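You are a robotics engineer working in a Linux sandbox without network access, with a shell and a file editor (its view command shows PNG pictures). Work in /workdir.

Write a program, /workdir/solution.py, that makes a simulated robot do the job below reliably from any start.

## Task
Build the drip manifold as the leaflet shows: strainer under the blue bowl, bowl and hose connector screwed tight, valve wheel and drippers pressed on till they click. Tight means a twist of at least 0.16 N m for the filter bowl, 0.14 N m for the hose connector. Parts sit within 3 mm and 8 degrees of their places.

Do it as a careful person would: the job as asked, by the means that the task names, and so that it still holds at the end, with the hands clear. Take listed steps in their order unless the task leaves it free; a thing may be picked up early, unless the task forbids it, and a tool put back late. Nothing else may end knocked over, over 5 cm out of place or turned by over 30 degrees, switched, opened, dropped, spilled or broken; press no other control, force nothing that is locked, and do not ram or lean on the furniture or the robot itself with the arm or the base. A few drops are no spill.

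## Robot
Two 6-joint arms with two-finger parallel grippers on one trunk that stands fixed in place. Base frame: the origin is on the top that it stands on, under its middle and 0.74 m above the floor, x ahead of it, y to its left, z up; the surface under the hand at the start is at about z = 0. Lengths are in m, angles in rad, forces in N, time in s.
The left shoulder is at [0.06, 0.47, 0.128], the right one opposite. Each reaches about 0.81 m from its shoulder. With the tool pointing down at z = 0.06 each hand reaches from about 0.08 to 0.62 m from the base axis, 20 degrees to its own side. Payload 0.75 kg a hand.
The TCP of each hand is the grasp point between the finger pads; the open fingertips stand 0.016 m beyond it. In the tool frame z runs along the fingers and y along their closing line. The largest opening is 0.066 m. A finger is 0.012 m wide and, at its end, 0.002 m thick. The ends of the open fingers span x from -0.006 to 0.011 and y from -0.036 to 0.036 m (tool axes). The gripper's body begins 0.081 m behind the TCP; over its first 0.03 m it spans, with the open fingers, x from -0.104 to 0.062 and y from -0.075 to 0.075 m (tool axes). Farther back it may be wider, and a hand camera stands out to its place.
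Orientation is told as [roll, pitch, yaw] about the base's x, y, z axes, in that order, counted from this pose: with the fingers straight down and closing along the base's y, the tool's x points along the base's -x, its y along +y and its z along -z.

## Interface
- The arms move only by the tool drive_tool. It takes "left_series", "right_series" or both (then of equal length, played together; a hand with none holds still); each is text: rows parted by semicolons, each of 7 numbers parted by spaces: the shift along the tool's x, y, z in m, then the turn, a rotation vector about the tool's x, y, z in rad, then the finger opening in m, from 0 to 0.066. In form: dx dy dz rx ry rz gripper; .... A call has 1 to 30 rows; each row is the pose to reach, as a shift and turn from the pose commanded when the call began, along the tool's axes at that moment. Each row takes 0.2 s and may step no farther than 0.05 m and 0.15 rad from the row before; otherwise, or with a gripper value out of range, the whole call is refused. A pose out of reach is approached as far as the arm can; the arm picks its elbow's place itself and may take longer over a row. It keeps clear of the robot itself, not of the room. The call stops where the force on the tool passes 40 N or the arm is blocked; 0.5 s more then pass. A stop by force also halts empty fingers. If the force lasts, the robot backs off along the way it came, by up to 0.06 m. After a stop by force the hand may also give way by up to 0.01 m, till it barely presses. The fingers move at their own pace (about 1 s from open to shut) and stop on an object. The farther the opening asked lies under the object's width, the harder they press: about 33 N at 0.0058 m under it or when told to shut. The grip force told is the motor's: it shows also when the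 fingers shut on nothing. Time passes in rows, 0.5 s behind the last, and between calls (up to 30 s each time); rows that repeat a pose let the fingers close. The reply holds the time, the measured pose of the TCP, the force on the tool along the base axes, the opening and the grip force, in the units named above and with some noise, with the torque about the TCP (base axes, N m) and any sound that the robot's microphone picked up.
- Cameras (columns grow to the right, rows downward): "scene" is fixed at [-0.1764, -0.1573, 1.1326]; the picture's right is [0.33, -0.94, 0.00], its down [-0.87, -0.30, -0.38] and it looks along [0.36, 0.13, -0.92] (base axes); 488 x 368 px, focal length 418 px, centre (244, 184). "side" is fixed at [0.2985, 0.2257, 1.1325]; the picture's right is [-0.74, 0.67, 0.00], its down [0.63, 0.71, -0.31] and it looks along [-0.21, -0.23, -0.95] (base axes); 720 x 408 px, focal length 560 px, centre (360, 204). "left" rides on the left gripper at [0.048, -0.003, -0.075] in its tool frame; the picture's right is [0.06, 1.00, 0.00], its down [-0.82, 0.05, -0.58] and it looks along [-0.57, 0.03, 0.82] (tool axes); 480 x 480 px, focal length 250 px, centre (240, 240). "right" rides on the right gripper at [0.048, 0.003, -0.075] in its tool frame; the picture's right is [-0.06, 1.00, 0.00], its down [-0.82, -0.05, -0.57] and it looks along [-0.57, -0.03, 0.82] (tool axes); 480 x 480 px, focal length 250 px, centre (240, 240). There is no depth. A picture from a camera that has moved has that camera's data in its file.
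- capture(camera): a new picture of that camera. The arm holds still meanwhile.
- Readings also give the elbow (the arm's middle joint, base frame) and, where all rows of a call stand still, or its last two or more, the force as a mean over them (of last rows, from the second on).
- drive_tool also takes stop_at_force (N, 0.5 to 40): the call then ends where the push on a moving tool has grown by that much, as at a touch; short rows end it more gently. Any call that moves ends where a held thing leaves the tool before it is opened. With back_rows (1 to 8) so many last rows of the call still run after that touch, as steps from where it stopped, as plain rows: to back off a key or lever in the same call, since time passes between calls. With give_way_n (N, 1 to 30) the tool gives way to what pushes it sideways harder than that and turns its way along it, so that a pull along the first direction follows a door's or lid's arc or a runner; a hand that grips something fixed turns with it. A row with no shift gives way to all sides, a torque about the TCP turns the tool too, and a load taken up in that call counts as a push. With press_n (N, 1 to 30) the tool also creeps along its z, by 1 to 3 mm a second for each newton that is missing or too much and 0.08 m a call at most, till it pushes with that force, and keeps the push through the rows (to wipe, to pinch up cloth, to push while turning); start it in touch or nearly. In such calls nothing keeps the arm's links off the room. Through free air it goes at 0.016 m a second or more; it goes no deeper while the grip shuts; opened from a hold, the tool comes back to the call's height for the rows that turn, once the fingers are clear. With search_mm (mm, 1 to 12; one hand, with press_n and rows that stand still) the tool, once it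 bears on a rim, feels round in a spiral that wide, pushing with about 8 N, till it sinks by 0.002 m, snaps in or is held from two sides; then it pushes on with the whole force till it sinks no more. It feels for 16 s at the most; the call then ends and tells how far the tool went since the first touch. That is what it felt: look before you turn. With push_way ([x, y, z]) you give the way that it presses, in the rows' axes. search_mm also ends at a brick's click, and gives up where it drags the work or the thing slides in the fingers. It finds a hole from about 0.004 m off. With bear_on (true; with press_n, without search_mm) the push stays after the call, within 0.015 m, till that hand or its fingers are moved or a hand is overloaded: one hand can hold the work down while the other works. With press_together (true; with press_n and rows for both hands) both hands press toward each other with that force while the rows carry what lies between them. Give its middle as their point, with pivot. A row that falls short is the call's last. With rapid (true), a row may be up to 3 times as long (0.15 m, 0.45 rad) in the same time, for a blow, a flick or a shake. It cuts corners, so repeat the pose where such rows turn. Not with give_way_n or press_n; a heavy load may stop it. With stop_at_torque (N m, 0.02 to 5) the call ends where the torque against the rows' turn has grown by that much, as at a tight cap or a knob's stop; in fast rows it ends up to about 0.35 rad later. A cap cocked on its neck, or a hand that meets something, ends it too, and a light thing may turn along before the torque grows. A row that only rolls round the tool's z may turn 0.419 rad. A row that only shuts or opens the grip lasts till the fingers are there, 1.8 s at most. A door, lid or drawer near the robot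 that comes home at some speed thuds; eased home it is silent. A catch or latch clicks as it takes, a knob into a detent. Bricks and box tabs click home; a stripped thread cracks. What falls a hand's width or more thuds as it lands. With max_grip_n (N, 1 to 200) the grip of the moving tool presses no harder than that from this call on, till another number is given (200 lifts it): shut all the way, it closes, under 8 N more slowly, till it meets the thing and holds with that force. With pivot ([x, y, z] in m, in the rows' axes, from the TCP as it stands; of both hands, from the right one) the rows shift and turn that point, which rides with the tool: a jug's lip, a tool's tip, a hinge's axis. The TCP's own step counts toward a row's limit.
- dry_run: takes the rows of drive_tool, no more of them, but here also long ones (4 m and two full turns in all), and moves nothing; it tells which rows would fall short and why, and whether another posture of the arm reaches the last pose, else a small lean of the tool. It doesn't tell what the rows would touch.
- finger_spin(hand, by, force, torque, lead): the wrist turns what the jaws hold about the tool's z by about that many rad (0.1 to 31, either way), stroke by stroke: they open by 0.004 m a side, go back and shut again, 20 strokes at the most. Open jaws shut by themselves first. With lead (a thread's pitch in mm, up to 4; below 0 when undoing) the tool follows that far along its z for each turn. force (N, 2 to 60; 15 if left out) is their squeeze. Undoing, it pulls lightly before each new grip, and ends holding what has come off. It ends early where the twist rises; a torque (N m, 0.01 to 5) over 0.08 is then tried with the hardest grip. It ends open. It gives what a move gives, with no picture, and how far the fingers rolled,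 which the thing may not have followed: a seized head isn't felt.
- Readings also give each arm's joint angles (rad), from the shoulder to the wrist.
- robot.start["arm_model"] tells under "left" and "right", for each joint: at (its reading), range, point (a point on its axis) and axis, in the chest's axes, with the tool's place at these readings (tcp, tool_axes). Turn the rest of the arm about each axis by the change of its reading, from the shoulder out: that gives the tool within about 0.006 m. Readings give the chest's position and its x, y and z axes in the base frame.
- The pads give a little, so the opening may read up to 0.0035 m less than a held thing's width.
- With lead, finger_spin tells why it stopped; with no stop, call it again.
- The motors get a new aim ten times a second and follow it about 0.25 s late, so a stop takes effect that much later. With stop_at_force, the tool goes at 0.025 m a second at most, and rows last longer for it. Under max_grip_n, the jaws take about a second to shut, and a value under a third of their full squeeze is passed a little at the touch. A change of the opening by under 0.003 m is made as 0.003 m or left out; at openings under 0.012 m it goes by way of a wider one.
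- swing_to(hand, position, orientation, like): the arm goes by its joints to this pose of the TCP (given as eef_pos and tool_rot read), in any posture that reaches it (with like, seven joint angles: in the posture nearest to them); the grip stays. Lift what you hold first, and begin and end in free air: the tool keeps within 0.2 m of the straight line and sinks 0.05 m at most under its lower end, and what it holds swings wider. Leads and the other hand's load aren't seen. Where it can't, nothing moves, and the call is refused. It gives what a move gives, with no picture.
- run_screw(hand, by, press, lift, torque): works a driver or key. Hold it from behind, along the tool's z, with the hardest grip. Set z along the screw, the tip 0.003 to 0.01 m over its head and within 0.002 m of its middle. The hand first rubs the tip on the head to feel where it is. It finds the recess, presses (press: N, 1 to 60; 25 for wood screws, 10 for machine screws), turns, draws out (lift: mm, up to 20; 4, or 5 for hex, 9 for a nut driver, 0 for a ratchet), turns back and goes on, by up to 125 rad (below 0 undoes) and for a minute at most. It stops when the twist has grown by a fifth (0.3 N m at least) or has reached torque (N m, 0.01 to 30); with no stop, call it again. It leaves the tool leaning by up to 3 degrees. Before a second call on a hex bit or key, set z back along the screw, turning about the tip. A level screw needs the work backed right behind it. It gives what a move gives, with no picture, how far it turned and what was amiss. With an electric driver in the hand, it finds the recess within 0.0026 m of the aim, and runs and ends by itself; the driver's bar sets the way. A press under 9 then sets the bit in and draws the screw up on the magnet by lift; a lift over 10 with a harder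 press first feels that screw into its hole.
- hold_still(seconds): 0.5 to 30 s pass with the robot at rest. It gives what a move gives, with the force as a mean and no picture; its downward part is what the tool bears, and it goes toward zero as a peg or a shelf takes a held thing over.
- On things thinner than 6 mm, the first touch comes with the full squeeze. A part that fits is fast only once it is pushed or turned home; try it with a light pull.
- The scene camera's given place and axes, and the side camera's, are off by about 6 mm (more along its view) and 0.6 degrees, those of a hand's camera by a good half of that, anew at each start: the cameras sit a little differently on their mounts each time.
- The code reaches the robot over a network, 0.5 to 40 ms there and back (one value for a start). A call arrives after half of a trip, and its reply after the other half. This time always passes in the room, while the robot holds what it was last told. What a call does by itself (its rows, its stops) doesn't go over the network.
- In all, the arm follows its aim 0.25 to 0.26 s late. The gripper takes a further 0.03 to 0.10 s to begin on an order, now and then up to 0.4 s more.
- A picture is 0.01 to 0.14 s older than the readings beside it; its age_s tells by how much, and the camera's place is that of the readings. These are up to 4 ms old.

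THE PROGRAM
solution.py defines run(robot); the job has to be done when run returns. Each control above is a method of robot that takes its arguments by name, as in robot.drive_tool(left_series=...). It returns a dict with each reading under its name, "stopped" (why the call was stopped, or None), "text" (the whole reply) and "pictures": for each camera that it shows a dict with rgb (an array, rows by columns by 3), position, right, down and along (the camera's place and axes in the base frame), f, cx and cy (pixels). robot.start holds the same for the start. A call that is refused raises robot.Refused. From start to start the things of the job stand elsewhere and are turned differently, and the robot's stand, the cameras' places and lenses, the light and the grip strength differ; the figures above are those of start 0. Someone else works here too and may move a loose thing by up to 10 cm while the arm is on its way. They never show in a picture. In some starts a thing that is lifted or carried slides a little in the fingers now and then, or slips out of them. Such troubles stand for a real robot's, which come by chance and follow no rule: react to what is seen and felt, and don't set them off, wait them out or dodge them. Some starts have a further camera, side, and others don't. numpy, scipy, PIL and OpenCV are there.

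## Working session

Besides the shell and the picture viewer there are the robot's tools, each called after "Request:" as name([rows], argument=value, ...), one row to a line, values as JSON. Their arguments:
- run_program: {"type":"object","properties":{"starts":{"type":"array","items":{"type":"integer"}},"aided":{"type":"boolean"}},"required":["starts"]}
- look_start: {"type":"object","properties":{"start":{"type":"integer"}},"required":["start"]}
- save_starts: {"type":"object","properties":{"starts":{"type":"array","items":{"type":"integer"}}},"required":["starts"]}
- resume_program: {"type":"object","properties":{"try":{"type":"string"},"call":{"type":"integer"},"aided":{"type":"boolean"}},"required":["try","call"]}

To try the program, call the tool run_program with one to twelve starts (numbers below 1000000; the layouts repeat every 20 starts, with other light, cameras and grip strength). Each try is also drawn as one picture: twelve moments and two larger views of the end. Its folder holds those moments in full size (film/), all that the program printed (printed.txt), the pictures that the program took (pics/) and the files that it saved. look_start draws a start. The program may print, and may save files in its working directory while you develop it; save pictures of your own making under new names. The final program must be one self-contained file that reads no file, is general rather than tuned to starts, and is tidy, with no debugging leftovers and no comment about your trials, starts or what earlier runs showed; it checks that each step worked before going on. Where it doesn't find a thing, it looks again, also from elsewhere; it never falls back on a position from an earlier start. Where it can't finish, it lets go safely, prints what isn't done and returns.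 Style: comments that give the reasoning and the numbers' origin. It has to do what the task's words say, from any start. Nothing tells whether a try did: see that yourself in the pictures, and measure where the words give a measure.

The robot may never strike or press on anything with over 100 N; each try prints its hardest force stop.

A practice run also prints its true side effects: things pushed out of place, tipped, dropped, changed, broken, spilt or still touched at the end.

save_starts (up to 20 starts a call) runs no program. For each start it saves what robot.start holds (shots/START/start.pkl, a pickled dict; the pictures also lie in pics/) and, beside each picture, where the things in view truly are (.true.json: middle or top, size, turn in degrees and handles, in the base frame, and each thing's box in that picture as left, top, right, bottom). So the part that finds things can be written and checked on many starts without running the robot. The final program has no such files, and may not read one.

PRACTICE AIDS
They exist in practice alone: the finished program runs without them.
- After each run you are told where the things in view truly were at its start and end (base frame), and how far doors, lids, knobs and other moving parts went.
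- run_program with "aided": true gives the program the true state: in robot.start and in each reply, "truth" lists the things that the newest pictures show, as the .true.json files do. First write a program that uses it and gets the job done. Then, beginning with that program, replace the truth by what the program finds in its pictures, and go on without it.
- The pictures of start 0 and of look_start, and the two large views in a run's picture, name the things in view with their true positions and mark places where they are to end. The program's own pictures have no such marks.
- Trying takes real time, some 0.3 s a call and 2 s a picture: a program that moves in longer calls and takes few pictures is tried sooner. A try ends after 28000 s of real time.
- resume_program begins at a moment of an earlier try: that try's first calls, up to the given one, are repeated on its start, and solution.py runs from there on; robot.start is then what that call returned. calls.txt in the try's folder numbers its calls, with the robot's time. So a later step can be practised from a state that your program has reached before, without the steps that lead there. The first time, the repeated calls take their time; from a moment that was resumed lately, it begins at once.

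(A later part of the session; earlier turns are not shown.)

```bash
cd /workdir && cat src/30_arm.py src/35_clearance.py
```

```text
# ----------------------------------------------------------------------------------------------
# An arm: where its hand truly is, and how to bring it somewhere in spite of friction.
# ----------------------------------------------------------------------------------------------

JOINTS = [0, 1, 3, 4, 5, 6]  # the readings list seven joints, of which the third is fixed

# Spread of what the readings don't know of an arm. The task gives "some millimetres and 2 to 6
# degrees"; comparing camera poses with readings shows most of that to be offsets of the joints.
ARM_ERRORS = np.r_[0.02, 0.02, 0.02, 0.04, 0.035, 0.03,  # joint offsets
                   0.004, 0.004, 0.004, 0.008, 0.008,  # shift and tilt of the foot
                   0.0004, 0.0004, 0.0004, 0.005, 0.005, 0.003,  # what is left of the camera's mount
                   0.03, 0.03, 0.03]  # sag of shoulder, elbow and wrist for each m of overhang
PLAY = np.r_[[0.0004] * 3, [0.003] * 3]  # what that model leaves from one pose to the next


class Chain:
    """The arm's kinematics, as robot.start gives them."""

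    def __init__(self, model, chest):
        self.zero = np.array(model["at"])[JOINTS]
        self.limits = np.array(model["range"])[JOINTS]
        self.points = placed(chest, np.array(model["point"])[JOINTS])
        self.axes = unit(np.array(model["axis"])[JOINTS] @ chest[:3, :3].T)
        self.tool = chest @ frame(model["tcp"], Rotation.from_matrix(np.transpose(model["tool_axes"])).as_matrix())
        self.shoulder = self.points[1]

    def forward(self, q):
        """The tool's pose, and a point on each joint's axis and that axis."""
        R, t = np.eye(3), np.zeros(3)
        points, axes = np.empty((6, 3)), np.empty((6, 3))
        for j in range(6):
            points[j], axes[j] = R @ self.points[j] + t, R @ self.axes[j]
            R = R @ turn(self.axes[j] * (q[j] - self.zero[j]))
            t = points[j] - R @ self.points[j]
        return frame(t, R) @ self.tool, points, axes

    def jacobian(self, q):
        tool, points, axes = self.forward(q)
        return np.vstack([np.cross(axes, tool[:3, 3] - points).T, axes.T])


class Arm:
    def __init__(self, robot, side):
        self.robot, self.side = robot, side
        start = robot.start
        chest = frame(start["chest position"], Rotation.from_matrix(np.transpose(start["chest axes"])).as_matrix())
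        self.chain = Chain(start["arm_model"][side], chest)
        self.errors = np.zeros(len(ARM_ERRORS))
        self.bias = np.zeros(6)  # what the last picture showed beyond the model
        self.mount = None  # the camera in the tool frame
        self.held = None
        self.opening = FULLY_OPEN
        self.read(start)
        # The arm is commanded in joint aims: aim = wanted reading + offset + friction * falling.
        # A joint at rest sits in the middle of its friction, with the upper arm sagging a little.
        self.falling = np.full(6, 0.5)
        self.aim = self.q + (0, -0.0115, -0.0065, 0, 0, 0)
        self.offset = self.aim - self.q - self.lead(self.q, self.falling)

    def read(self, reply):
        self.reply = reply
        self.width = reply[self.side + "_width"]
        self.force = np.array(reply.get(self.side + "_mean force", reply[self.side + "_wrist_force"]))
        self.moment = np.array(reply[self.side + "_moment"])
        axes = Rotation.from_euler("xyz", reply[self.side + "_tool_rot"]).as_matrix() @ FINGERS_DOWN
        self.reading = frame(reply[self.side + "_eef_pos"], axes)
        # Angles are told in steps of 0.1 degree but the position to 0.1 mm, so all are combined.
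        q = np.array(reply[self.side + "_joint angles"])[JOINTS]
        weight = np.array([8, 8, 8, 1, 1, 1])
        slope = np.vstack([weight[:, None] * self.chain.jacobian(q), np.eye(6)])
        gap = np.r_[weight * twist_to(self.chain.forward(q)[0], self.reading), np.zeros(6)]
        self.q = q + np.linalg.lstsq(slope, gap, rcond=None)[0]

    def modelled(self, q, errors=None):
        errors = self.errors if errors is None else errors
        tool, points, axes = self.chain.forward(q)
        overhang = -np.cross(axes, placed(tool, (0, 0, -0.11)) - points)[:, 2]
        true_q = q + errors[:6]
        true_q[[1, 2, 4]] += errors[17:] * overhang[[1, 2, 4]]
        foot = frame(self.chain.shoulder)
        foot = twisted(foot, np.r_[errors[6:11], 0]) @ inverse(foot)
        return foot @ self.chain.forward(true_q)[0] @ twisted(np.eye(4), errors[11:17])

    def pose_at(self, q):
        return twisted(self.modelled(q), self.bias)

    @property
    def pose(self):
        return self.pose_at(self.q)

    def reach(self, position):
        return np.linalg.norm((position - self.chain.shoulder)[:2])

    def joints_for(self, pose, near=None):
        """The readings at which the hand truly has this pose, or None if it is out of reach."""
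        if near is None:  # elbow up, facing the place, wrist turned the short way
            facing = heading(pose[:3, 3] - 0.2 * pose[:3, 2] - self.chain.shoulder)
            roll = wrapped(heading(pose[:3, 1]) - np.pi / 2 - facing)
            near = np.array([facing * self.chain.axes[0, 2], 0, 1.9, 0, 1.25, -roll * self.chain.axes[0, 2]])
        q = np.array(near)
        for _ in range(25):
            gap = twist_to(self.pose_at(q), pose)
            if np.abs(gap).max() < 2e-5:
                inside = (q > self.chain.limits[:, 0] + 0.06) & (q < self.chain.limits[:, 1] - 0.06)
                return q if inside.all() else None
            step = np.linalg.lstsq(self.chain.jacobian(q), gap, rcond=1e-3)[0]
            q += step / max(1, np.abs(step).max() / 0.5)
        return None

    def lead(self, q, falling):
        """How much lower a joint's aim has to lie for it to slide toward smaller angles. These are
        the least widths of friction seen in slow sweeps; the shoulder's grows with its load."""
        reach = self.reach(placed(self.chain.forward(q)[0], (0, 0, -0.1)))
        return -falling * np.array([0.002, 0.004 + 0.06 * reach, 0.009, 0, 0.005, 0.003])

    def send(self, aims, **options):
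        """One drive_tool call through these joint aims, with the present opening."""
        start = inverse(self.chain.forward(self.aim)[0])
        rows = []
        for aim in aims:
            step = start @ self.chain.forward(aim)[0]
            rows.append(" ".join(f"{v:.6f}" for v in (*step[:3, 3], *rotvec(step[:3, :3]), self.opening)))
        reply = self.robot.drive_tool(**{self.side + "_series": "; ".join(rows)}, **options)
        self.aim = np.array(aims[-1])
        self.read(reply)
        if "commanded pose is now the measured one" in reply["text"]:
            self.aim = self.q.copy()
        return reply

    def follow(self, path, free=True, **options):
        """Drives through joint angles, a row each. What a free move, which touches nothing, leaves
        undone goes into the offset, so that a joint that sticks is pushed harder the next time."""
        last, aims = self.q, []
        for q in path:
            moves = np.abs(q - last) > 0.001
            self.falling = np.where(moves, q < last, self.falling)
            last = np.where(moves, q, last)
            aims.append(q + self.offset + self.lead(q, self.falling))
        for first in range(0, len(aims), 30):
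            reply = self.send(aims[first:first + 30], **options)
            if reply["stopped"]:
                return reply
        if free:
            self.offset = self.aim - self.q - self.lead(self.q, self.falling)
        return reply

    def line_to(self, pose, step):
        """Joint angles along the straight line to a pose, easing in and out; None if it leaves the reach."""
        start = self.pose
        twist = twist_to(start, pose)
        rows = int(np.ceil(1.5 * max(np.linalg.norm(twist[:3]) / step, np.linalg.norm(twist[3:]) / 0.1, 0.1)))
        path = [self.q]
        for u in np.linspace(0, 1, rows + 1)[1:]:
            path.append(self.joints_for(twisted(start, twist * u * u * (3 - 2 * u)), path[-1]))
            if path[-1] is None:
                return None
        return np.array(path[1:] + path[-1:])  # the last row twice, to come to rest

    def glide(self, pose, step=0.025, **options):
        return self.follow(self.line_to(pose, step), **options)

    def lowered(self, q, point, height):
        """The joint angles after the shoulder alone has brought a point of the hand to a height."""
        q = q.copy()
        for _ in range(2):
            place = placed(self.pose_at(q), point)
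            q[1] += (place[2] - height) / self.reach(place)
        return q

    def hover(self, pose, point, above, within=0.0005):
        """Brings the hand to where a turn of the shoulder alone lowers its point onto the pose.

        A joint breaks away by 3 to 7 mrad at the least, so the long links are left as soon as they are
        near and the last millimetre is made up by the wrist. Returns the sideways miss."""
        goal = placed(pose, point)
        wanted = self.lowered(self.joints_for(pose, self.q), point, goal[2] + above)
        for attempt in range(12):
            landed = self.lowered(self.q, point, goal[2])
            miss = (goal - placed(self.pose_at(landed), point))[:2]
            step = wanted - self.q
            off = np.abs(step) > (0.004, max(0.4 * above, 0.0015) / self.reach(goal), 0.006, 0.015, 0.015, 0.02)
            if off.any() and attempt < 5:
                step[np.abs(step) < 0.002] = 0
                step[1] *= off[1] or step[1] > 0
            elif np.linalg.norm(miss) > within and attempt < 11:
                tool, points, axes = self.chain.forward(landed)
                swing = np.cross(axes[3:5], placed(tool, point) - points[3:5])[:, :2].T
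                step = np.r_[0, 0, 0, np.clip(np.linalg.solve(swing, miss), -0.02, 0.02), 0]
            else:
                return np.linalg.norm(miss)
            self.follow([self.q + step] * 2)

    def jaws(self, opening, **options):
        self.opening = opening
        return self.send([self.aim], **options)


# ----------------------------------------------------------------------------------------------
# Clearance. The robot does not keep clear of the room, so every way is checked beforehand, with
# the arm as a chain of balls (x, y, z, radius).
# ----------------------------------------------------------------------------------------------

# The hand in its tool frame (mm): rail, camera, the block opposite it, motor and wrist. The
# finger's y counts from its pad. Taken from the task's figures and from pictures of the hand.
HAND_BALLS = MM * np.array([(0, y, -97, 22) for y in (-56, -28, 0, 28, 56)] + [
    (50, 0, -82, 20), (25, 0, -110, 24), (-97, 0, -112, 28), (-62, 0, -122, 24),
    (0, 0, -135, 36), (0, 0, -170, 34), (0, 0, -210, 36)])
FINGER_BALLS = MM * np.array([(-2, 2, 13.5, 2.5), (3.5, 2, 13.5, 2.5), (9, 2, 13.5, 2.5), (-3, 4, 4, 4), (7, 5, 4, 5),
                              (-7, 6, -10, 6), (8, 9, -10, 8), (-12, 9, -27, 8), (11, 15, -27, 10),
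                              (-17, 12, -46, 11), (13, 19, -46, 14), (0, 15, -68, 18)])
LINK_RADIUS = 0.03
SIDE_LIMIT = 0.58  # the arms' feet end this far to either side, and a wall may stand right behind


def stand_body(arms):
    """The robot's camera mast and the feet of its arms."""
    cones = lathe("black", [(0, 54), (50, 54), (50, 42), (112, 42)])
    cones += lathe("black", [(0, 24), (600, 24)], (0, 0, 100), unit(np.array([-0.35, 0, 1])))
    for arm in arms:
        foot = arm.chain.shoulder * (1, 1, 0) / MM
        cones += lathe("black", [(0, 104), (12, 104), (12, 68), (80, 68), (80, 48), (160, 48)], foot)
    body = Body("stand", cones)
    body.pose = np.eye(4)
    return body


def arm_balls(arm, q, opening):
    """The balls of the fingers, of the rest of the hand, and of the two long links."""
    tool, (_, joints, axes) = arm.pose_at(q), arm.chain.forward(q)
    finger = FINGER_BALLS + (0, opening / 2, 0, 0)
    fingers, hand = (np.c_[placed(tool, b[:, :3]), b[:, 3]]
                     for b in (np.vstack([finger, finger * (1, -1, 1, 1)]), HAND_BALLS))
    corner = joints[1] + turn(-0.2 * axes[1]) @ (joints[2] - joints[1])  # the upper arm ends in a bend
    links = np.vstack([np.linspace(joints[1], corner, 8)[2:], np.linspace(joints[2], joints[4], 7)[:-1]])
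    return fingers, hand, np.c_[links, np.full(len(links), LINK_RADIUS)]


def part_balls(part, pose):
    """Balls round the rims of a part."""
    angle = np.arange(8) * np.pi / 4
    rims = [(part.radius - 0.003) * np.c_[np.cos(angle), np.sin(angle), 0 * angle] + z * UP
            for z in (0.003, part.body_height - 0.003)]
    points = placed(pose, np.vstack([*rims, (part.height - 0.003) * UP]))
    return np.c_[points, np.full(len(points), 0.003)]


def gap_to_solids(balls, cones, boxes):
    """The least distance of the balls from the solids and the bench; below zero where they cut in."""
    def outside(*beyond):
        beyond = np.stack(beyond)
        return np.linalg.norm(np.maximum(beyond, 0), axis=0) + np.minimum(beyond.max(0), 0)

    offset = balls[:, None, :3] - cones[:, :3]
    z = (offset * cones[:, 3:6]).sum(2)
    r = np.sqrt(np.maximum((offset ** 2).sum(2) - z ** 2, 0))
    gaps = [balls[:, 2], outside(r - cones[:, [7, 9]].max(1), cones[:, 6] - z, z - cones[:, 8]).min(1, initial=1)]
    gaps += [outside(*(np.abs((balls[:, :3] - middle) @ R) - half).T) for R, middle, half, _, _ in boxes]
    return (np.min(gaps, 0) - balls[:, 3]).min()


def gap_between(some, others):
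    return (np.linalg.norm(some[:, None, :3] - others[:, :3], axis=2) - some[:, 3:] - others[:, 3]).min()
```

```bash
cd /workdir && cat src/40_world.py
```

```text
# ----------------------------------------------------------------------------------------------
# What is known of the bench. One Kalman filter holds both arms' errors and the places of the
# manifold and the board; each hand picture that shows one of the two improves all of them.
# ----------------------------------------------------------------------------------------------

class World:
    ROUGH = np.array([0.015, 0.015, 0.05])  # x, y and yaw of a thing found by its colours

    def __init__(self, robot):
        self.robot = robot
        self.arms = [Arm(robot, "left"), Arm(robot, "right")]
        self.manifold, self.board = self.fixtures = manifold_body(), board_body()
        self.leaflet, self.stand = leaflet_body(), stand_body(self.arms)
        self.parts = parts_in_order()
        self.scores = {}  # how well each large thing was seen when it was found
        self.wide_views = []
        # Square root of the covariance: the arms' errors, then x, y and yaw of each fixture.
        self.spread = np.diag(np.r_[ARM_ERRORS, ARM_ERRORS, self.ROUGH, self.ROUGH])
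        for arm in self.arms:
            self.find_mount(arm, robot.start["pictures"][arm.side])

    def find_mount(self, arm, picture):
        """The camera sits some mm off its given place; the fingers' outline in its picture tells where."""
        view = View(picture)
        view.pose = inverse(arm.reading) @ view.pose
        spread = np.diag([0.0035, 0.003, 0.005, 0.004, 0.003, 0.004])
        fit = Fit(view, [view], spread, lambda: finger_outline(view, np.eye(4), arm.width), tries=3)
        arm.mount = view.pose
        return fit.matches()[1]

    def bodies(self, but=()):
        for arm in self.arms:
            if arm.held:
                arm.held.pose = arm.pose @ arm.held.in_hand
        for part in self.parts:
            if part.on_manifold is not None:
                part.pose = self.manifold.pose @ part.on_manifold
        return [body for body in (*self.fixtures, self.leaflet, self.stand, *self.parts)
                if body.pose is not None and body not in but]

    def ground(self, position):
        """The height of the bench, board or slab at a place."""
        flat = solids([body for body in self.fixtures if body.pose is not None])[1]
        return 1 - cast(np.r_[position[:2], 1], -UP[None], np.zeros((0, 12)), flat)[0][0]

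    # ------------------------------------------------------------------ the large things

    def find_large(self, view, bodies):
        for body in bodies:
            score, pose = find_large(view, body)
            if score > max(self.scores.get(body, 0), 0.55):  # chance patterns score up to 0.55
                self.scores[body], body.pose = score, pose

    def loosen(self, fixture, doubt):
        """Allows for a fixture having moved by about so much."""
        first = 2 * len(ARM_ERRORS) + 3 * self.fixtures.index(fixture)
        extra = np.zeros(len(self.spread))
        extra[first:first + 3] = doubt * self.ROUGH / self.ROUGH[0]
        self.spread = np.linalg.cholesky(self.spread @ self.spread.T + np.diag(extra ** 2 + 1e-14))

    def fixed_views(self):
        cameras = [name for name in ("scene", "side") if name in self.robot.start["pictures"]]
        return [View(self.robot.capture(camera=name)["pictures"][name]) for name in cameras]

    def hand_view(self, arm):
        view = View(self.robot.capture(camera=arm.side)["pictures"][arm.side])
        tool = arm.modelled(arm.q)
        view.pose = tool @ arm.mount
        view.hide_fingers(tool, arm.width)
        return view

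    def look(self, arm):
        """Takes a hand picture and corrects the arm by it; view.located tells whether that worked.
        A fixture that is not where it was is looked for anew."""
        view = self.hand_view(arm)
        astray = self.register(arm, view)
        if astray:
            before = [fixture.pose for fixture in self.fixtures], self.spread
            for fixture in astray:
                self.loosen(fixture, 0.015)
            if self.register(arm, view):
                for fixture in astray:
                    self.scores[fixture] = 0
                self.find_large(view, astray)
                if self.register(arm, view) and not view.located:
                    (self.manifold.pose, self.board.pose), self.spread = before
        return view

    def register(self, arm, view):
        """Fits the fixtures' outlines to a hand picture; returns those that are plainly elsewhere."""
        tool = arm.modelled(arm.q)
        view.pose = tool @ arm.mount
        n = len(ARM_ERRORS)
        own = self.arms.index(arm) * n + np.arange(n)
        # Twists of manifold, board and camera for each unknown of the filter and of this pose's play.
        effect = np.zeros((18, len(self.spread) + 6))
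        effect[[0, 1, 5, 6, 7, 11], 2 * n + np.arange(6)] = 1
        for i, nudge in zip(own, 1e-5 * np.eye(n)):
            effect[12:, i] = twist_to(view.pose, arm.modelled(arm.q, arm.errors + nudge) @ arm.mount) / 1e-5
        effect[12:, -6:] = np.eye(6)
        effect[12:15, -3:] = np.cross(np.eye(3), view.pose[:3, 3] - tool[:3, 3]).T
        spread = np.c_[effect[:, :-6] @ self.spread, effect[:, -6:] * PLAY]

        def predict():
            if arm.held:
                arm.held.pose = view.pose @ inverse(arm.mount) @ arm.held.in_hand
            return outline(view, self.fixtures, others)

        others = self.bodies(but=self.fixtures)
        fit = view.fit = Fit(view, [*self.fixtures, view], spread, predict)
        astray = [fixture for i, fixture in enumerate(self.fixtures)
                  if (fit.edges.owner == i).sum() > 80 and fit.matches(i)[1] < 0.4]
        count, share = fit.matches()
        view.located = count >= 30 and share > 0.5
        if view.located:
            change = self.spread @ fit.values[:-6]
            for i, each in enumerate(self.arms):
                each.errors = each.errors + change[i * n:(i + 1) * n]
            self.spread = self.spread @ np.linalg.cholesky(fit.covariance[:-6, :-6])
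            arm.bias = twist_to(arm.modelled(arm.q), view.pose @ inverse(arm.mount))
        else:
            fit.undo()
            arm.bias = np.zeros(6)
        return astray

    # ------------------------------------------------------------------ the parts

    def fit_part(self, view, part, spread):
        """Fits a part's outline; the fit is kept only if most of its edges and its colour are there."""
        others = self.bodies(but=[part])
        fit = Fit(view, [part], spread, lambda: outline(view, [part], others, 0.0012))
        count, share = fit.matches()
        fit.accepted = count >= 12 and share > 0.5 and (colour_share(view, part, others) or 0) > 0.45
        if not fit.accepted:
            fit.undo()
        return fit

    def see_resting(self, view, part, doubt=0.004):
        """A standing part can only have shifted; a lying one may also have turned and dipped."""
        spread = np.eye(6)[:, :3] * (doubt, doubt, 0.0004)
        if abs(part.axis[2]) < 0.8:
            lever, across = -part.axis * part.body_height / 2, unit(np.cross(UP, part.axis))
            spread = np.c_[spread, 0.2 * np.r_[np.cross(UP, lever), UP], 0.1 * np.r_[np.cross(across, lever), across]]
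        return self.fit_part(view, part, spread)

    def see_held(self, view, arm, doubt=1.0):
        """Between the pads a part can slide and swing, but hardly shift or lean toward one of them."""
        part, tool = arm.held, arm.pose
        self.bodies()
        x, y, z = tool[:3, :3].T
        lever = part.position - placed(tool, PINCH)
        spread = np.c_[np.r_[x, 0 * x] * 0.002 * doubt, np.r_[y, 0 * y] * 0.0005, np.r_[z, 0 * z] * 0.002 * doubt,
                       np.r_[np.cross(y, lever), y] * 0.04 * doubt, np.r_[np.cross(x, lever), x] * 0.015]
        fit = self.fit_part(view, part, spread)
        part.in_hand = inverse(tool) @ part.pose
        return fit

    def find_part(self, view, part):
        """Looks for a part all over a picture; part.pose stays None if it is not there."""
        part.pose, found = None, []
        for blob in blobs(view, part, self.bodies()):
            poses = resting_poses(view, part, *blob)
            standing = [entry for entry in poses if entry[1][2, 2] > 0.9]
            for cover, pose in standing + [entry for entry in poses[:3] if entry is not standing[0]]:
                part.pose = frame(pose[:3, 3] + (self.ground(pose[:3, 3]) - blob[2]) * UP, pose[:3, :3])
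                if cover > 0.4 and self.on_bench(part.position):
                    fit = self.see_resting(view, part)
                    count, share = fit.matches()
                    # Parts stand unless they have fallen, which settles close calls.
                    found.append((cover + share * fit.accepted + 0.15 * (part.axis[2] > 0.9), part.pose))
        part.pose = max(found, key=lambda entry: entry[0])[1] if found else None

    def review_parts(self, view):
        """Forgets loose parts that a picture shows to be gone, and looks for all that are missing."""
        loose = [part for part in self.parts if part.state == "loose"]
        for part in loose:
            if part.pose is not None and np.linalg.norm(part.position - view.pose[:3, 3]) < 0.35:
                share = colour_share(view, part, self.bodies(but=[part]))
                if share is not None and share < 0.25:
                    part.pose = None
        for part in loose:
            if part.pose is None:
                self.find_part(view, part)

    def on_bench(self, position):
        return -0.25 < position[0] < 0.6 and abs(position[1]) < SIDE_LIMIT

    def bare_bench(self, position, radius):
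        """Whether some wide picture has shown the bench's own colour all round a place."""
        angle = np.arange(12) * np.pi / 6
        points = position * (1, 1, 0) + radius * np.c_[np.cos(angle), np.sin(angle), 0 * angle]
        bare = np.zeros(len(points), bool)
        for view, mask in self.wide_views:
            seen = view.shows(points)
            u, v = view.pixels(points[seen]).round().astype(int).T
            bare[seen] |= mask[v, u]
        return bare.all()

    # ------------------------------------------------------------------ clearance

    def clearance(self, arm, but=(), opening=None, carrying=True):
        """A function that gives the least gap of the arm, at some joint angles, to all that is known."""
        opening = max(arm.opening, arm.width) if opening is None else opening
        things = solids(self.bodies(but=[arm.held, self.leaflet, *but]))
        leaflet = solids([self.leaflet]) if self.leaflet.pose is not None else things
        other = self.other(arm)
        other_balls = np.vstack(arm_balls(other, other.q, FULLY_OPEN))

        def gap(q):
            fingers, hand, links = arm_balls(arm, q, opening)
            if arm.held and carrying:
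                fingers = np.vstack([fingers, part_balls(arm.held, arm.pose_at(q) @ arm.held.in_hand)])
            # The hand's shape is known to 5 mm, the leaflet's place and the other arm's to 20 mm.
            balls = np.vstack([fingers, np.vstack([hand, links]) + (0, 0, 0, 0.005)])
            return min(gap_to_solids(balls, *things), gap_to_solids(balls, *leaflet) - 0.02 * (leaflet is not things),
                       gap_between(balls, other_balls) - 0.02, gap_between(hand[:-2], links[:6]) - 0.005,
                       SIDE_LIMIT + 0.005 - (np.abs(balls[:, 1]) + balls[:, 3]).max())

        return gap

    def other(self, arm):
        return self.arms[1 - self.arms.index(arm)]
```

```bash
cd /workdir && cat src/20_vision.py
```

```text
# ----------------------------------------------------------------------------------------------
# Vision: predict the outlines of known shapes in a picture, and move the shapes (or the camera)
# till the outlines lie on the picture's edges.
# ----------------------------------------------------------------------------------------------

class View:
    """A picture and the pose of its camera (x right, y down, z along the view)."""

    def __init__(self, picture):
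        self.rgb = picture["rgb"]
        self.focal = picture["f"]
        self.centre = np.array([picture["cx"], picture["cy"]]) - 0.5  # pixels count from their middles
        axes = np.stack([picture["right"], picture["down"], picture["along"]], 1)
        self.pose = frame(picture["position"], Rotation.from_matrix(axes).as_matrix())
        self.smooth = cv2.GaussianBlur(self.rgb.astype(np.float32), (0, 0), 0.6)
        self.hidden = np.zeros(self.rgb.shape[:2], np.uint8)
        self.slope_cache, self.tones, self.nearest = {}, None, None  # worked out when first needed

    def local(self, points):
        return (points - self.pose[:3, 3]) @ self.pose[:3, :3]

    def pixels(self, points):
        p = self.local(points)
        return self.centre + self.focal * p[..., :2] / np.maximum(p[..., 2:], 1e-3)

    def rays(self, pixels):
        flat = (pixels - self.centre) / self.focal
        return unit(np.concatenate([flat, np.ones_like(flat[..., :1])], -1) @ self.pose[:3, :3].T)

    def on_level(self, pixels, height):
        rays = self.rays(pixels)
        return self.pose[:3, 3] + rays * (height - self.pose[2, 3]) / np.minimum(rays[..., 2:], -1e-3)

    def shows(self, points, border=4):
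        uv = self.pixels(points)
        size = np.array(self.rgb.shape[1::-1])
        inside = (self.local(points)[..., 2] > 0.02) & ((uv > border) & (uv < size - 1 - border)).all(-1)
        index = np.clip(uv.round().astype(int), 0, size - 1)
        return inside & (self.hidden[index[..., 1], index[..., 0]] == 0)

    def flow(self, points, pivot):
        """Pixels that the points move for each unit of a twist about the pivot: n x 2 x 6."""
        p = self.local(points)
        R = self.pose[:3, :3]
        shift = self.focal / p[:, 2, None, None] * (R.T[:2] - (p[:, :2] / p[:, 2:])[..., None] * R[:, 2])
        return np.concatenate([shift, np.cross((points - pivot)[:, None], shift)], 2)

    def slopes(self, blur):
        """Gradients of the log colours, scaled so that a step edge gives its own height."""
        if blur not in self.slope_cache:
            log = cv2.GaussianBlur(np.log(self.smooth + DARK), (0, 0), blur)
            both = np.concatenate([np.gradient(log, axis=1), np.gradient(log, axis=0)], 2)
            self.slope_cache[blur] = both * (2.5 * blur + 1) * (self.hidden[..., None] == 0)
        return self.slope_cache[blur]

    def hide_fingers(self, tool, opening):
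        """Masks each finger, and its knuckle, which stands out over the front edge."""
        front, tip, heel = FINGER[0], FINGER[2], FINGER[5]
        knuckle = MM * np.array([(21.8, 5, -38), (21.8, 31, -38)])
        beyond = [(0, 0.1, -0.06), (-0.04, 0.006, -0.07)]
        for side in (1, -1):
            for outline in ([front, tip + (0, 0.0015, 0), tip, FINGER[3], heel, beyond[1], beyond[0]],
                            [*knuckle, beyond[0], beyond[1]]):
                corners = (np.array(outline) + (0, opening / 2, 0)) * (1, side, 1)
                cv2.fillPoly(self.hidden, [self.pixels(placed(tool, corners)).round().astype(np.int32)], 1)
        self.hidden = cv2.dilate(self.hidden, np.ones((7, 7), np.uint8))


def solids(bodies):
    """The bodies' cones and boxes in the base frame, each with the index of its body."""
    cones, boxes = [np.zeros((0, 12))], []
    for i, body in enumerate(bodies):
        c, R = body.cones, body.pose[:3, :3]
        cones.append(np.c_[placed(body.pose, c[:, :3]), c[:, 3:6] @ R.T, c[:, 6:], np.full(len(c), i)])
        boxes += [(R, placed(body.pose, middle), half, stuff, i) for middle, half, stuff in body.boxes]
    return np.vstack(cones), boxes


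def cast(eye, rays, cones, boxes):
    """Distance, stuff and body of what each ray meets first; the bench is body -1."""
    miss = 99.0
    hits = [np.where(rays[:, 2] < -1e-3, eye[2] / np.maximum(-rays[:, 2], 1e-3), miss - 1)[:, None]]
    with np.errstate(all="ignore"):
        offset, axis = eye - cones[:, :3], cones[:, 3:6]
        z0, r0, z1, r1 = cones[:, 6:10].T
        eye_z, ray_z = (offset * axis).sum(1), rays @ axis.T
        # Squared distance from the axis along the ray: a t^2 + 2 b t + c.
        a, b, c = 1 - ray_z ** 2, rays @ offset.T - eye_z * ray_z, (offset ** 2).sum(1) - eye_z ** 2
        taper = (r1 - r0) / (z1 - z0)
        eye_r = r0 + taper * (eye_z - z0)
        a2, b2 = a - (taper * ray_z) ** 2, b - eye_r * taper * ray_z
        t = (-b2 - np.sqrt(b2 ** 2 - a2 * (c - eye_r ** 2))) / a2
        z = eye_z + t * ray_z
        nearest = np.where((z >= z0) & (z <= z1) & (t > 0), t, miss)
        for z, r in ((z0, r0), (z1, r1)):
            t = (z - eye_z) / ray_z
            nearest = np.where((t > 0) & (t < nearest) & ((a * t + 2 * b) * t + c <= r * r), t, nearest)
        hits.append(nearest)
        for R, middle, half, _, _ in boxes:
            start, way = (eye - middle) @ R, rays @ R
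            t1, t2 = (-half - start) / way, (half - start) / way
            enter, leave = np.minimum(t1, t2).max(1), np.maximum(t1, t2).min(1)
            hits.append(np.where((enter < leave) & (enter > 0), enter, miss)[:, None])
    hits = np.hstack(hits)
    first = hits.argmin(1)
    stuff = np.r_[STUFF["bench"], cones[:, 10], [b[3] for b in boxes]].astype(int)
    owner = np.r_[-1, cones[:, 11], [b[4] for b in boxes]].astype(int)
    return hits[np.arange(len(rays)), first], stuff[first], owner[first]


def creases(eye, cones, boxes, step):
    """Points and tangents on everything that could show as an edge: rims, flanks and box edges."""
    found, last_rim = [], None

    def add(points, tangents, owner):
        found.append(np.c_[points, np.broadcast_to(tangents, points.shape), np.full(len(points), owner)])

    def spread(n):
        return (np.arange(n)[:, None] + 0.5) / max(n, 1)

    for cone in cones:
        origin, axis, (z0, r0, z1, r1), owner = cone[:3], cone[3:6], cone[6:10], cone[11]
        eye_z = (eye - origin) @ axis
        to_eye = eye - origin - eye_z * axis
        near, side = unit(to_eye), np.cross(axis, unit(to_eye))
        for z, r in ((z0, r0), (z1, r1)):
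            if last_rim != (*origin, z, r):
                last_rim = (*origin, z, r)
                angle = 2 * np.pi * spread(max(16, int(2 * np.pi * r / step)))
                cos, sin = np.cos(angle), np.sin(angle)
                add(origin + z * axis + r * (cos * near + sin * side), cos * side - sin * near, owner)
        taper = (r1 - r0) / (z1 - z0)
        cos = np.clip((r0 + taper * (eye_z - z0)) / (np.linalg.norm(to_eye) + 1e-9), -1, 1)
        u = spread(int(np.ceil((z1 - z0) / step / 1.5)))
        for sin in np.sqrt(1 - cos ** 2) * np.array([-1, 1]):
            out = cos * near + sin * side
            add(origin + (z0 + u * (z1 - z0)) * axis + (r0 + u * (r1 - r0)) * out, axis + taper * out, owner)
    for R, middle, half, stuff, owner in boxes:
        for k in range(3):
            u = 2 * spread(int(half[k] / step)) - 1
            for signs in ((1, 1), (1, -1), (-1, 1), (-1, -1)):
                corners = np.roll(np.c_[u, np.tile(signs, (len(u), 1))], k, axis=1)
                if stuff == STUFF["slab"]:  # its foot is lost in its own shadow
                    corners = corners[corners[:, 2] > -1]
                add(middle + (corners * half) @ R.T, R[:, k], owner)
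    found = np.vstack(found)
    return found[:, :3], unit(found[:, 3:6]), found[:, 6].astype(int)


class Edges:
    """Points of an outline, with the change of log colour expected along each one's normal."""

    def __init__(self, view, points, tangents, owner):
        self.points, self.owner = points, owner
        self.pixels = view.pixels(points)
        along = unit(view.pixels(points + 1e-4 * tangents) - self.pixels)
        self.normals = np.c_[-along[:, 1], along[:, 0]]
        self.weights = np.zeros((len(points), 3))

    def keep(self, which):
        for name, values in vars(self).items():
            setattr(self, name, values[which])

    def expect(self, before, after):
        """Weights that turn the expected change into 1. Where the hues differ, brightness counts
        little, because shading and shadows change it."""
        change = LOG_COLOURS[after] - LOG_COLOURS[before]
        grey = change.mean(1, keepdims=True)
        hue = change - grey
        weights = hue + grey * np.where(np.linalg.norm(hue, axis=1, keepdims=True) > 0.25, 0.1, 1)
        self.weights = weights / (weights * change).sum(1, keepdims=True)


def outline(view, bodies, others=(), step=0.002):
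    """The edges of the bodies that the view should show; the others only hide things."""
    eye = view.pose[:3, 3]
    points, tangents, owner = creases(eye, *solids(bodies), step)
    seen = view.shows(points)
    edges = Edges(view, points[seen], tangents[seen], owner[seen])
    # An edge is usable where the stuff changes right at it and then stays so for 2 px either way.
    probes = edges.pixels + np.array([-0.15, 0.15, -2, 2])[:, None, None] * edges.normals
    distance, stuff, _ = cast(eye, view.rays(probes.reshape(-1, 2)), *solids([*bodies, *others]))
    distance, stuff = distance.reshape(4, -1), stuff.reshape(4, -1)
    in_front = np.abs(distance[:2].min(0) - np.linalg.norm(edges.points - eye, axis=1)) < 0.004
    usable = in_front & (stuff[0] != stuff[1]) & (stuff[0] == stuff[2]) & (stuff[1] == stuff[3])
    edges.keep(usable)
    edges.expect(stuff[0, usable], stuff[1, usable])
    return edges


def finger_outline(view, tool, opening):
    points, tangents = [], []
    for side in (1, -1):
        corners = placed(tool, (FINGER + (0, opening / 2, 0)) * (1, side, 1))
        for i, start, end, n in ((0, 0.45, 0.97, 22), (2, 0.25, 0.85, 8), (3, 0.04, 0.96, 16),
                                 (4, 0.04, 0.85, 16)):
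            way = corners[i + 1] - corners[i]
            points.append(corners[i] + np.linspace(start, end, n)[:, None] * way)
            tangents.append(np.tile(side * unit(way), (n, 1)))
    points = np.vstack(points)
    edges = Edges(view, points, np.vstack(tangents), np.zeros(len(points), int))
    edges.expect(np.full(len(points), STUFF["black"]), np.full(len(points), STUFF["steel"]))
    return edges


def measure(view, edges, reach):
    """How far along its normal (px) the best matching edge lies from each point; NaN for none."""
    along = np.arange(-reach - 2, reach + 2.01, 0.5)
    line = edges.pixels[:, None] + along[:, None] * edges.normals[:, None]
    sideways = edges.normals[:, None, ::-1] * (1, -1)
    colours = np.mean([cv2.remap(view.smooth, (line + k * sideways).astype(np.float32), None, cv2.INTER_LINEAR,
                                 borderMode=cv2.BORDER_REPLICATE) for k in (-1, 0, 1)], 0)
    log = np.log(colours + DARK)
    match, along = ((log[:, 4:] - log[:, :-4]) * edges.weights[:, None]).sum(2), along[2:-2]
    peak = np.pad((match[:, 1:-1] >= match[:, :-2]) & (match[:, 1:-1] > match[:, 2:]), ((0, 0), (1, 1)))
    score = np.where(peak & (match > 0.15), np.minimum(match, 0.8) * np.exp(-0.8 * (along / reach) ** 2), 0)
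    best = score.argmax(1)
    # Logarithms pull an edge toward its dark side, so its exact place comes from the plain colours.
    index = np.clip(best[:, None] + np.arange(-2, 7), 0, colours.shape[1] - 1)
    near = np.take_along_axis(colours, index[..., None], 1)
    rise = np.maximum((np.diff(near, axis=1) * (near[:, -1:] - near[:, :1])).sum(2), 0) ** 2 + 1e-9
    offset = along[best] + rise @ (0.5 * np.arange(8) - 1.75) / rise.sum(1)
    return np.where(score.max(1) > 0, offset, np.nan)


def rough_guesses(view, edges, flow, count):
    """Searches the unknowns (each of unit spread) for values that lay the edges onto the picture's:
    a swarm of guesses, of which the best are scattered ever less on an ever sharper picture."""
    rng = np.random.default_rng(0)
    some = rng.permutation(len(flow))[:160]
    flow = flow[some].reshape(-1, flow.shape[2])
    weights = (edges.normals[some, :, None] * edges.weights[some, None]).reshape(-1, 6).astype(np.float32)
    _, spread, basis = np.linalg.svd(flow / np.sqrt(len(some)), full_matrices=False)
    basis, spread = basis[spread > 0.2], spread[spread > 0.2]
    swarm = 1.2 * rng.standard_normal((2400, len(spread)))
    for blur in (5, 3, 3, 2, 1.2):
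        pixels = edges.pixels[some] + (swarm @ basis @ flow.T).reshape(len(swarm), -1, 2)
        u, v = np.clip(pixels.round().astype(int), 0, np.array(view.rgb.shape[1::-1]) - 1).transpose(2, 0, 1)
        match = np.clip(np.einsum("gnc,nc->gn", view.slopes(blur)[v, u], weights), 0, 0.7).mean(1)
        best = swarm[np.argsort(0.002 * (swarm ** 2).sum(1) - match)[:40]]
        scatter = np.minimum(0.5, 0.7 * blur / spread) * rng.random((1000, 1))
        swarm = np.vstack([best, np.tile(best, (25, 1)) + scatter * rng.standard_normal((1000, len(spread)))])
    guesses = []
    for guess in best:
        if len(guesses) < count and all(np.linalg.norm((guess - g) * spread) > 4 for g in guesses):
            guesses.append(guess)
    return [guess @ basis for guess in guesses]


class Fit:
    """Moves bodies, or the view itself, till the outline lies on the picture's edges.

    movers: bodies in the order of the outline's owners, and then perhaps the view.
    spread: their stacked twists for one standard deviation of each unknown.
    """
    EDGE_NOISE = 2.0  # px; one point is good to 0.3 px, but its neighbours share its error

    def __init__(self, view, movers, spread, predict, tries=2):
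        self.view, self.movers, self.spread, self.predict = view, movers, spread, predict
        self.before = [mover.pose for mover in movers]
        nothing = np.zeros(spread.shape[1])
        edges, flow = self.linearised(nothing)
        results = [self.refined(nothing, (5, 3, 2))]
        unsure = len(flow) > 10 and np.sqrt((flow ** 2).sum((1, 2)).mean()) > 3
        if unsure and tries and results[0][2].mean() < 0.8:
            results += [self.refined(guess, (6, 4, 3, 2)) for guess in rough_guesses(view, edges, flow, tries)]
        self.values, self.covariance, self.good, self.edges = max(
            results, key=lambda r: r[2].sum() * r[2].sum() / (len(r[2]) + 1) - 0.5 * r[0] @ r[0])
        self.apply(self.values)

    def apply(self, values):
        for mover, pose, twist in zip(self.movers, self.before, (self.spread @ values).reshape(-1, 6)):
            mover.pose = twisted(pose, twist)

    def undo(self):
        self.apply(0 * self.values)

    def linearised(self, values):
        self.apply(values)
        edges = self.predict()
        flows = []
        for i, mover in enumerate(self.movers):
            share = -1 if mover is self.view else (edges.owner == i)[:, None, None]
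            flows.append(share * self.view.flow(edges.points, mover.pose[:3, 3]))
        return edges, np.concatenate(flows, 2) @ self.spread

    def refined(self, values, reaches):
        information = prior = np.eye(len(values))
        for reach in reaches:
            edges, flow = self.linearised(values)
            if not len(flow):
                return values, prior, np.zeros(0, bool), edges
            offset = measure(self.view, edges, reach)
            found = ~np.isnan(offset)
            slope, offset = np.einsum("ni,nik->nk", edges.normals, flow), np.nan_to_num(offset)
            step = 0 * values
            for scale in np.geomspace(0.7 * reach, max(0.5, 0.2 * reach), 6):  # outliers fade out
                weight = found / (self.EDGE_NOISE * (1 + ((offset - slope @ step) / scale) ** 2)) ** 2
                information = prior + slope.T @ (weight[:, None] * slope)
                step = np.linalg.solve(information, slope.T @ (weight * offset) - values)
            values = values + step
        return values, np.linalg.inv(information), found & (np.abs(offset - slope @ step) < 1.2), edges

    def matches(self, owner=None):
        """How many of the expected edge points were found, and what share of them that is."""
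        good = self.good if owner is None else self.good[self.edges.owner == owner]
        return int(good.sum()), good.sum() / max(len(good), 1)
```

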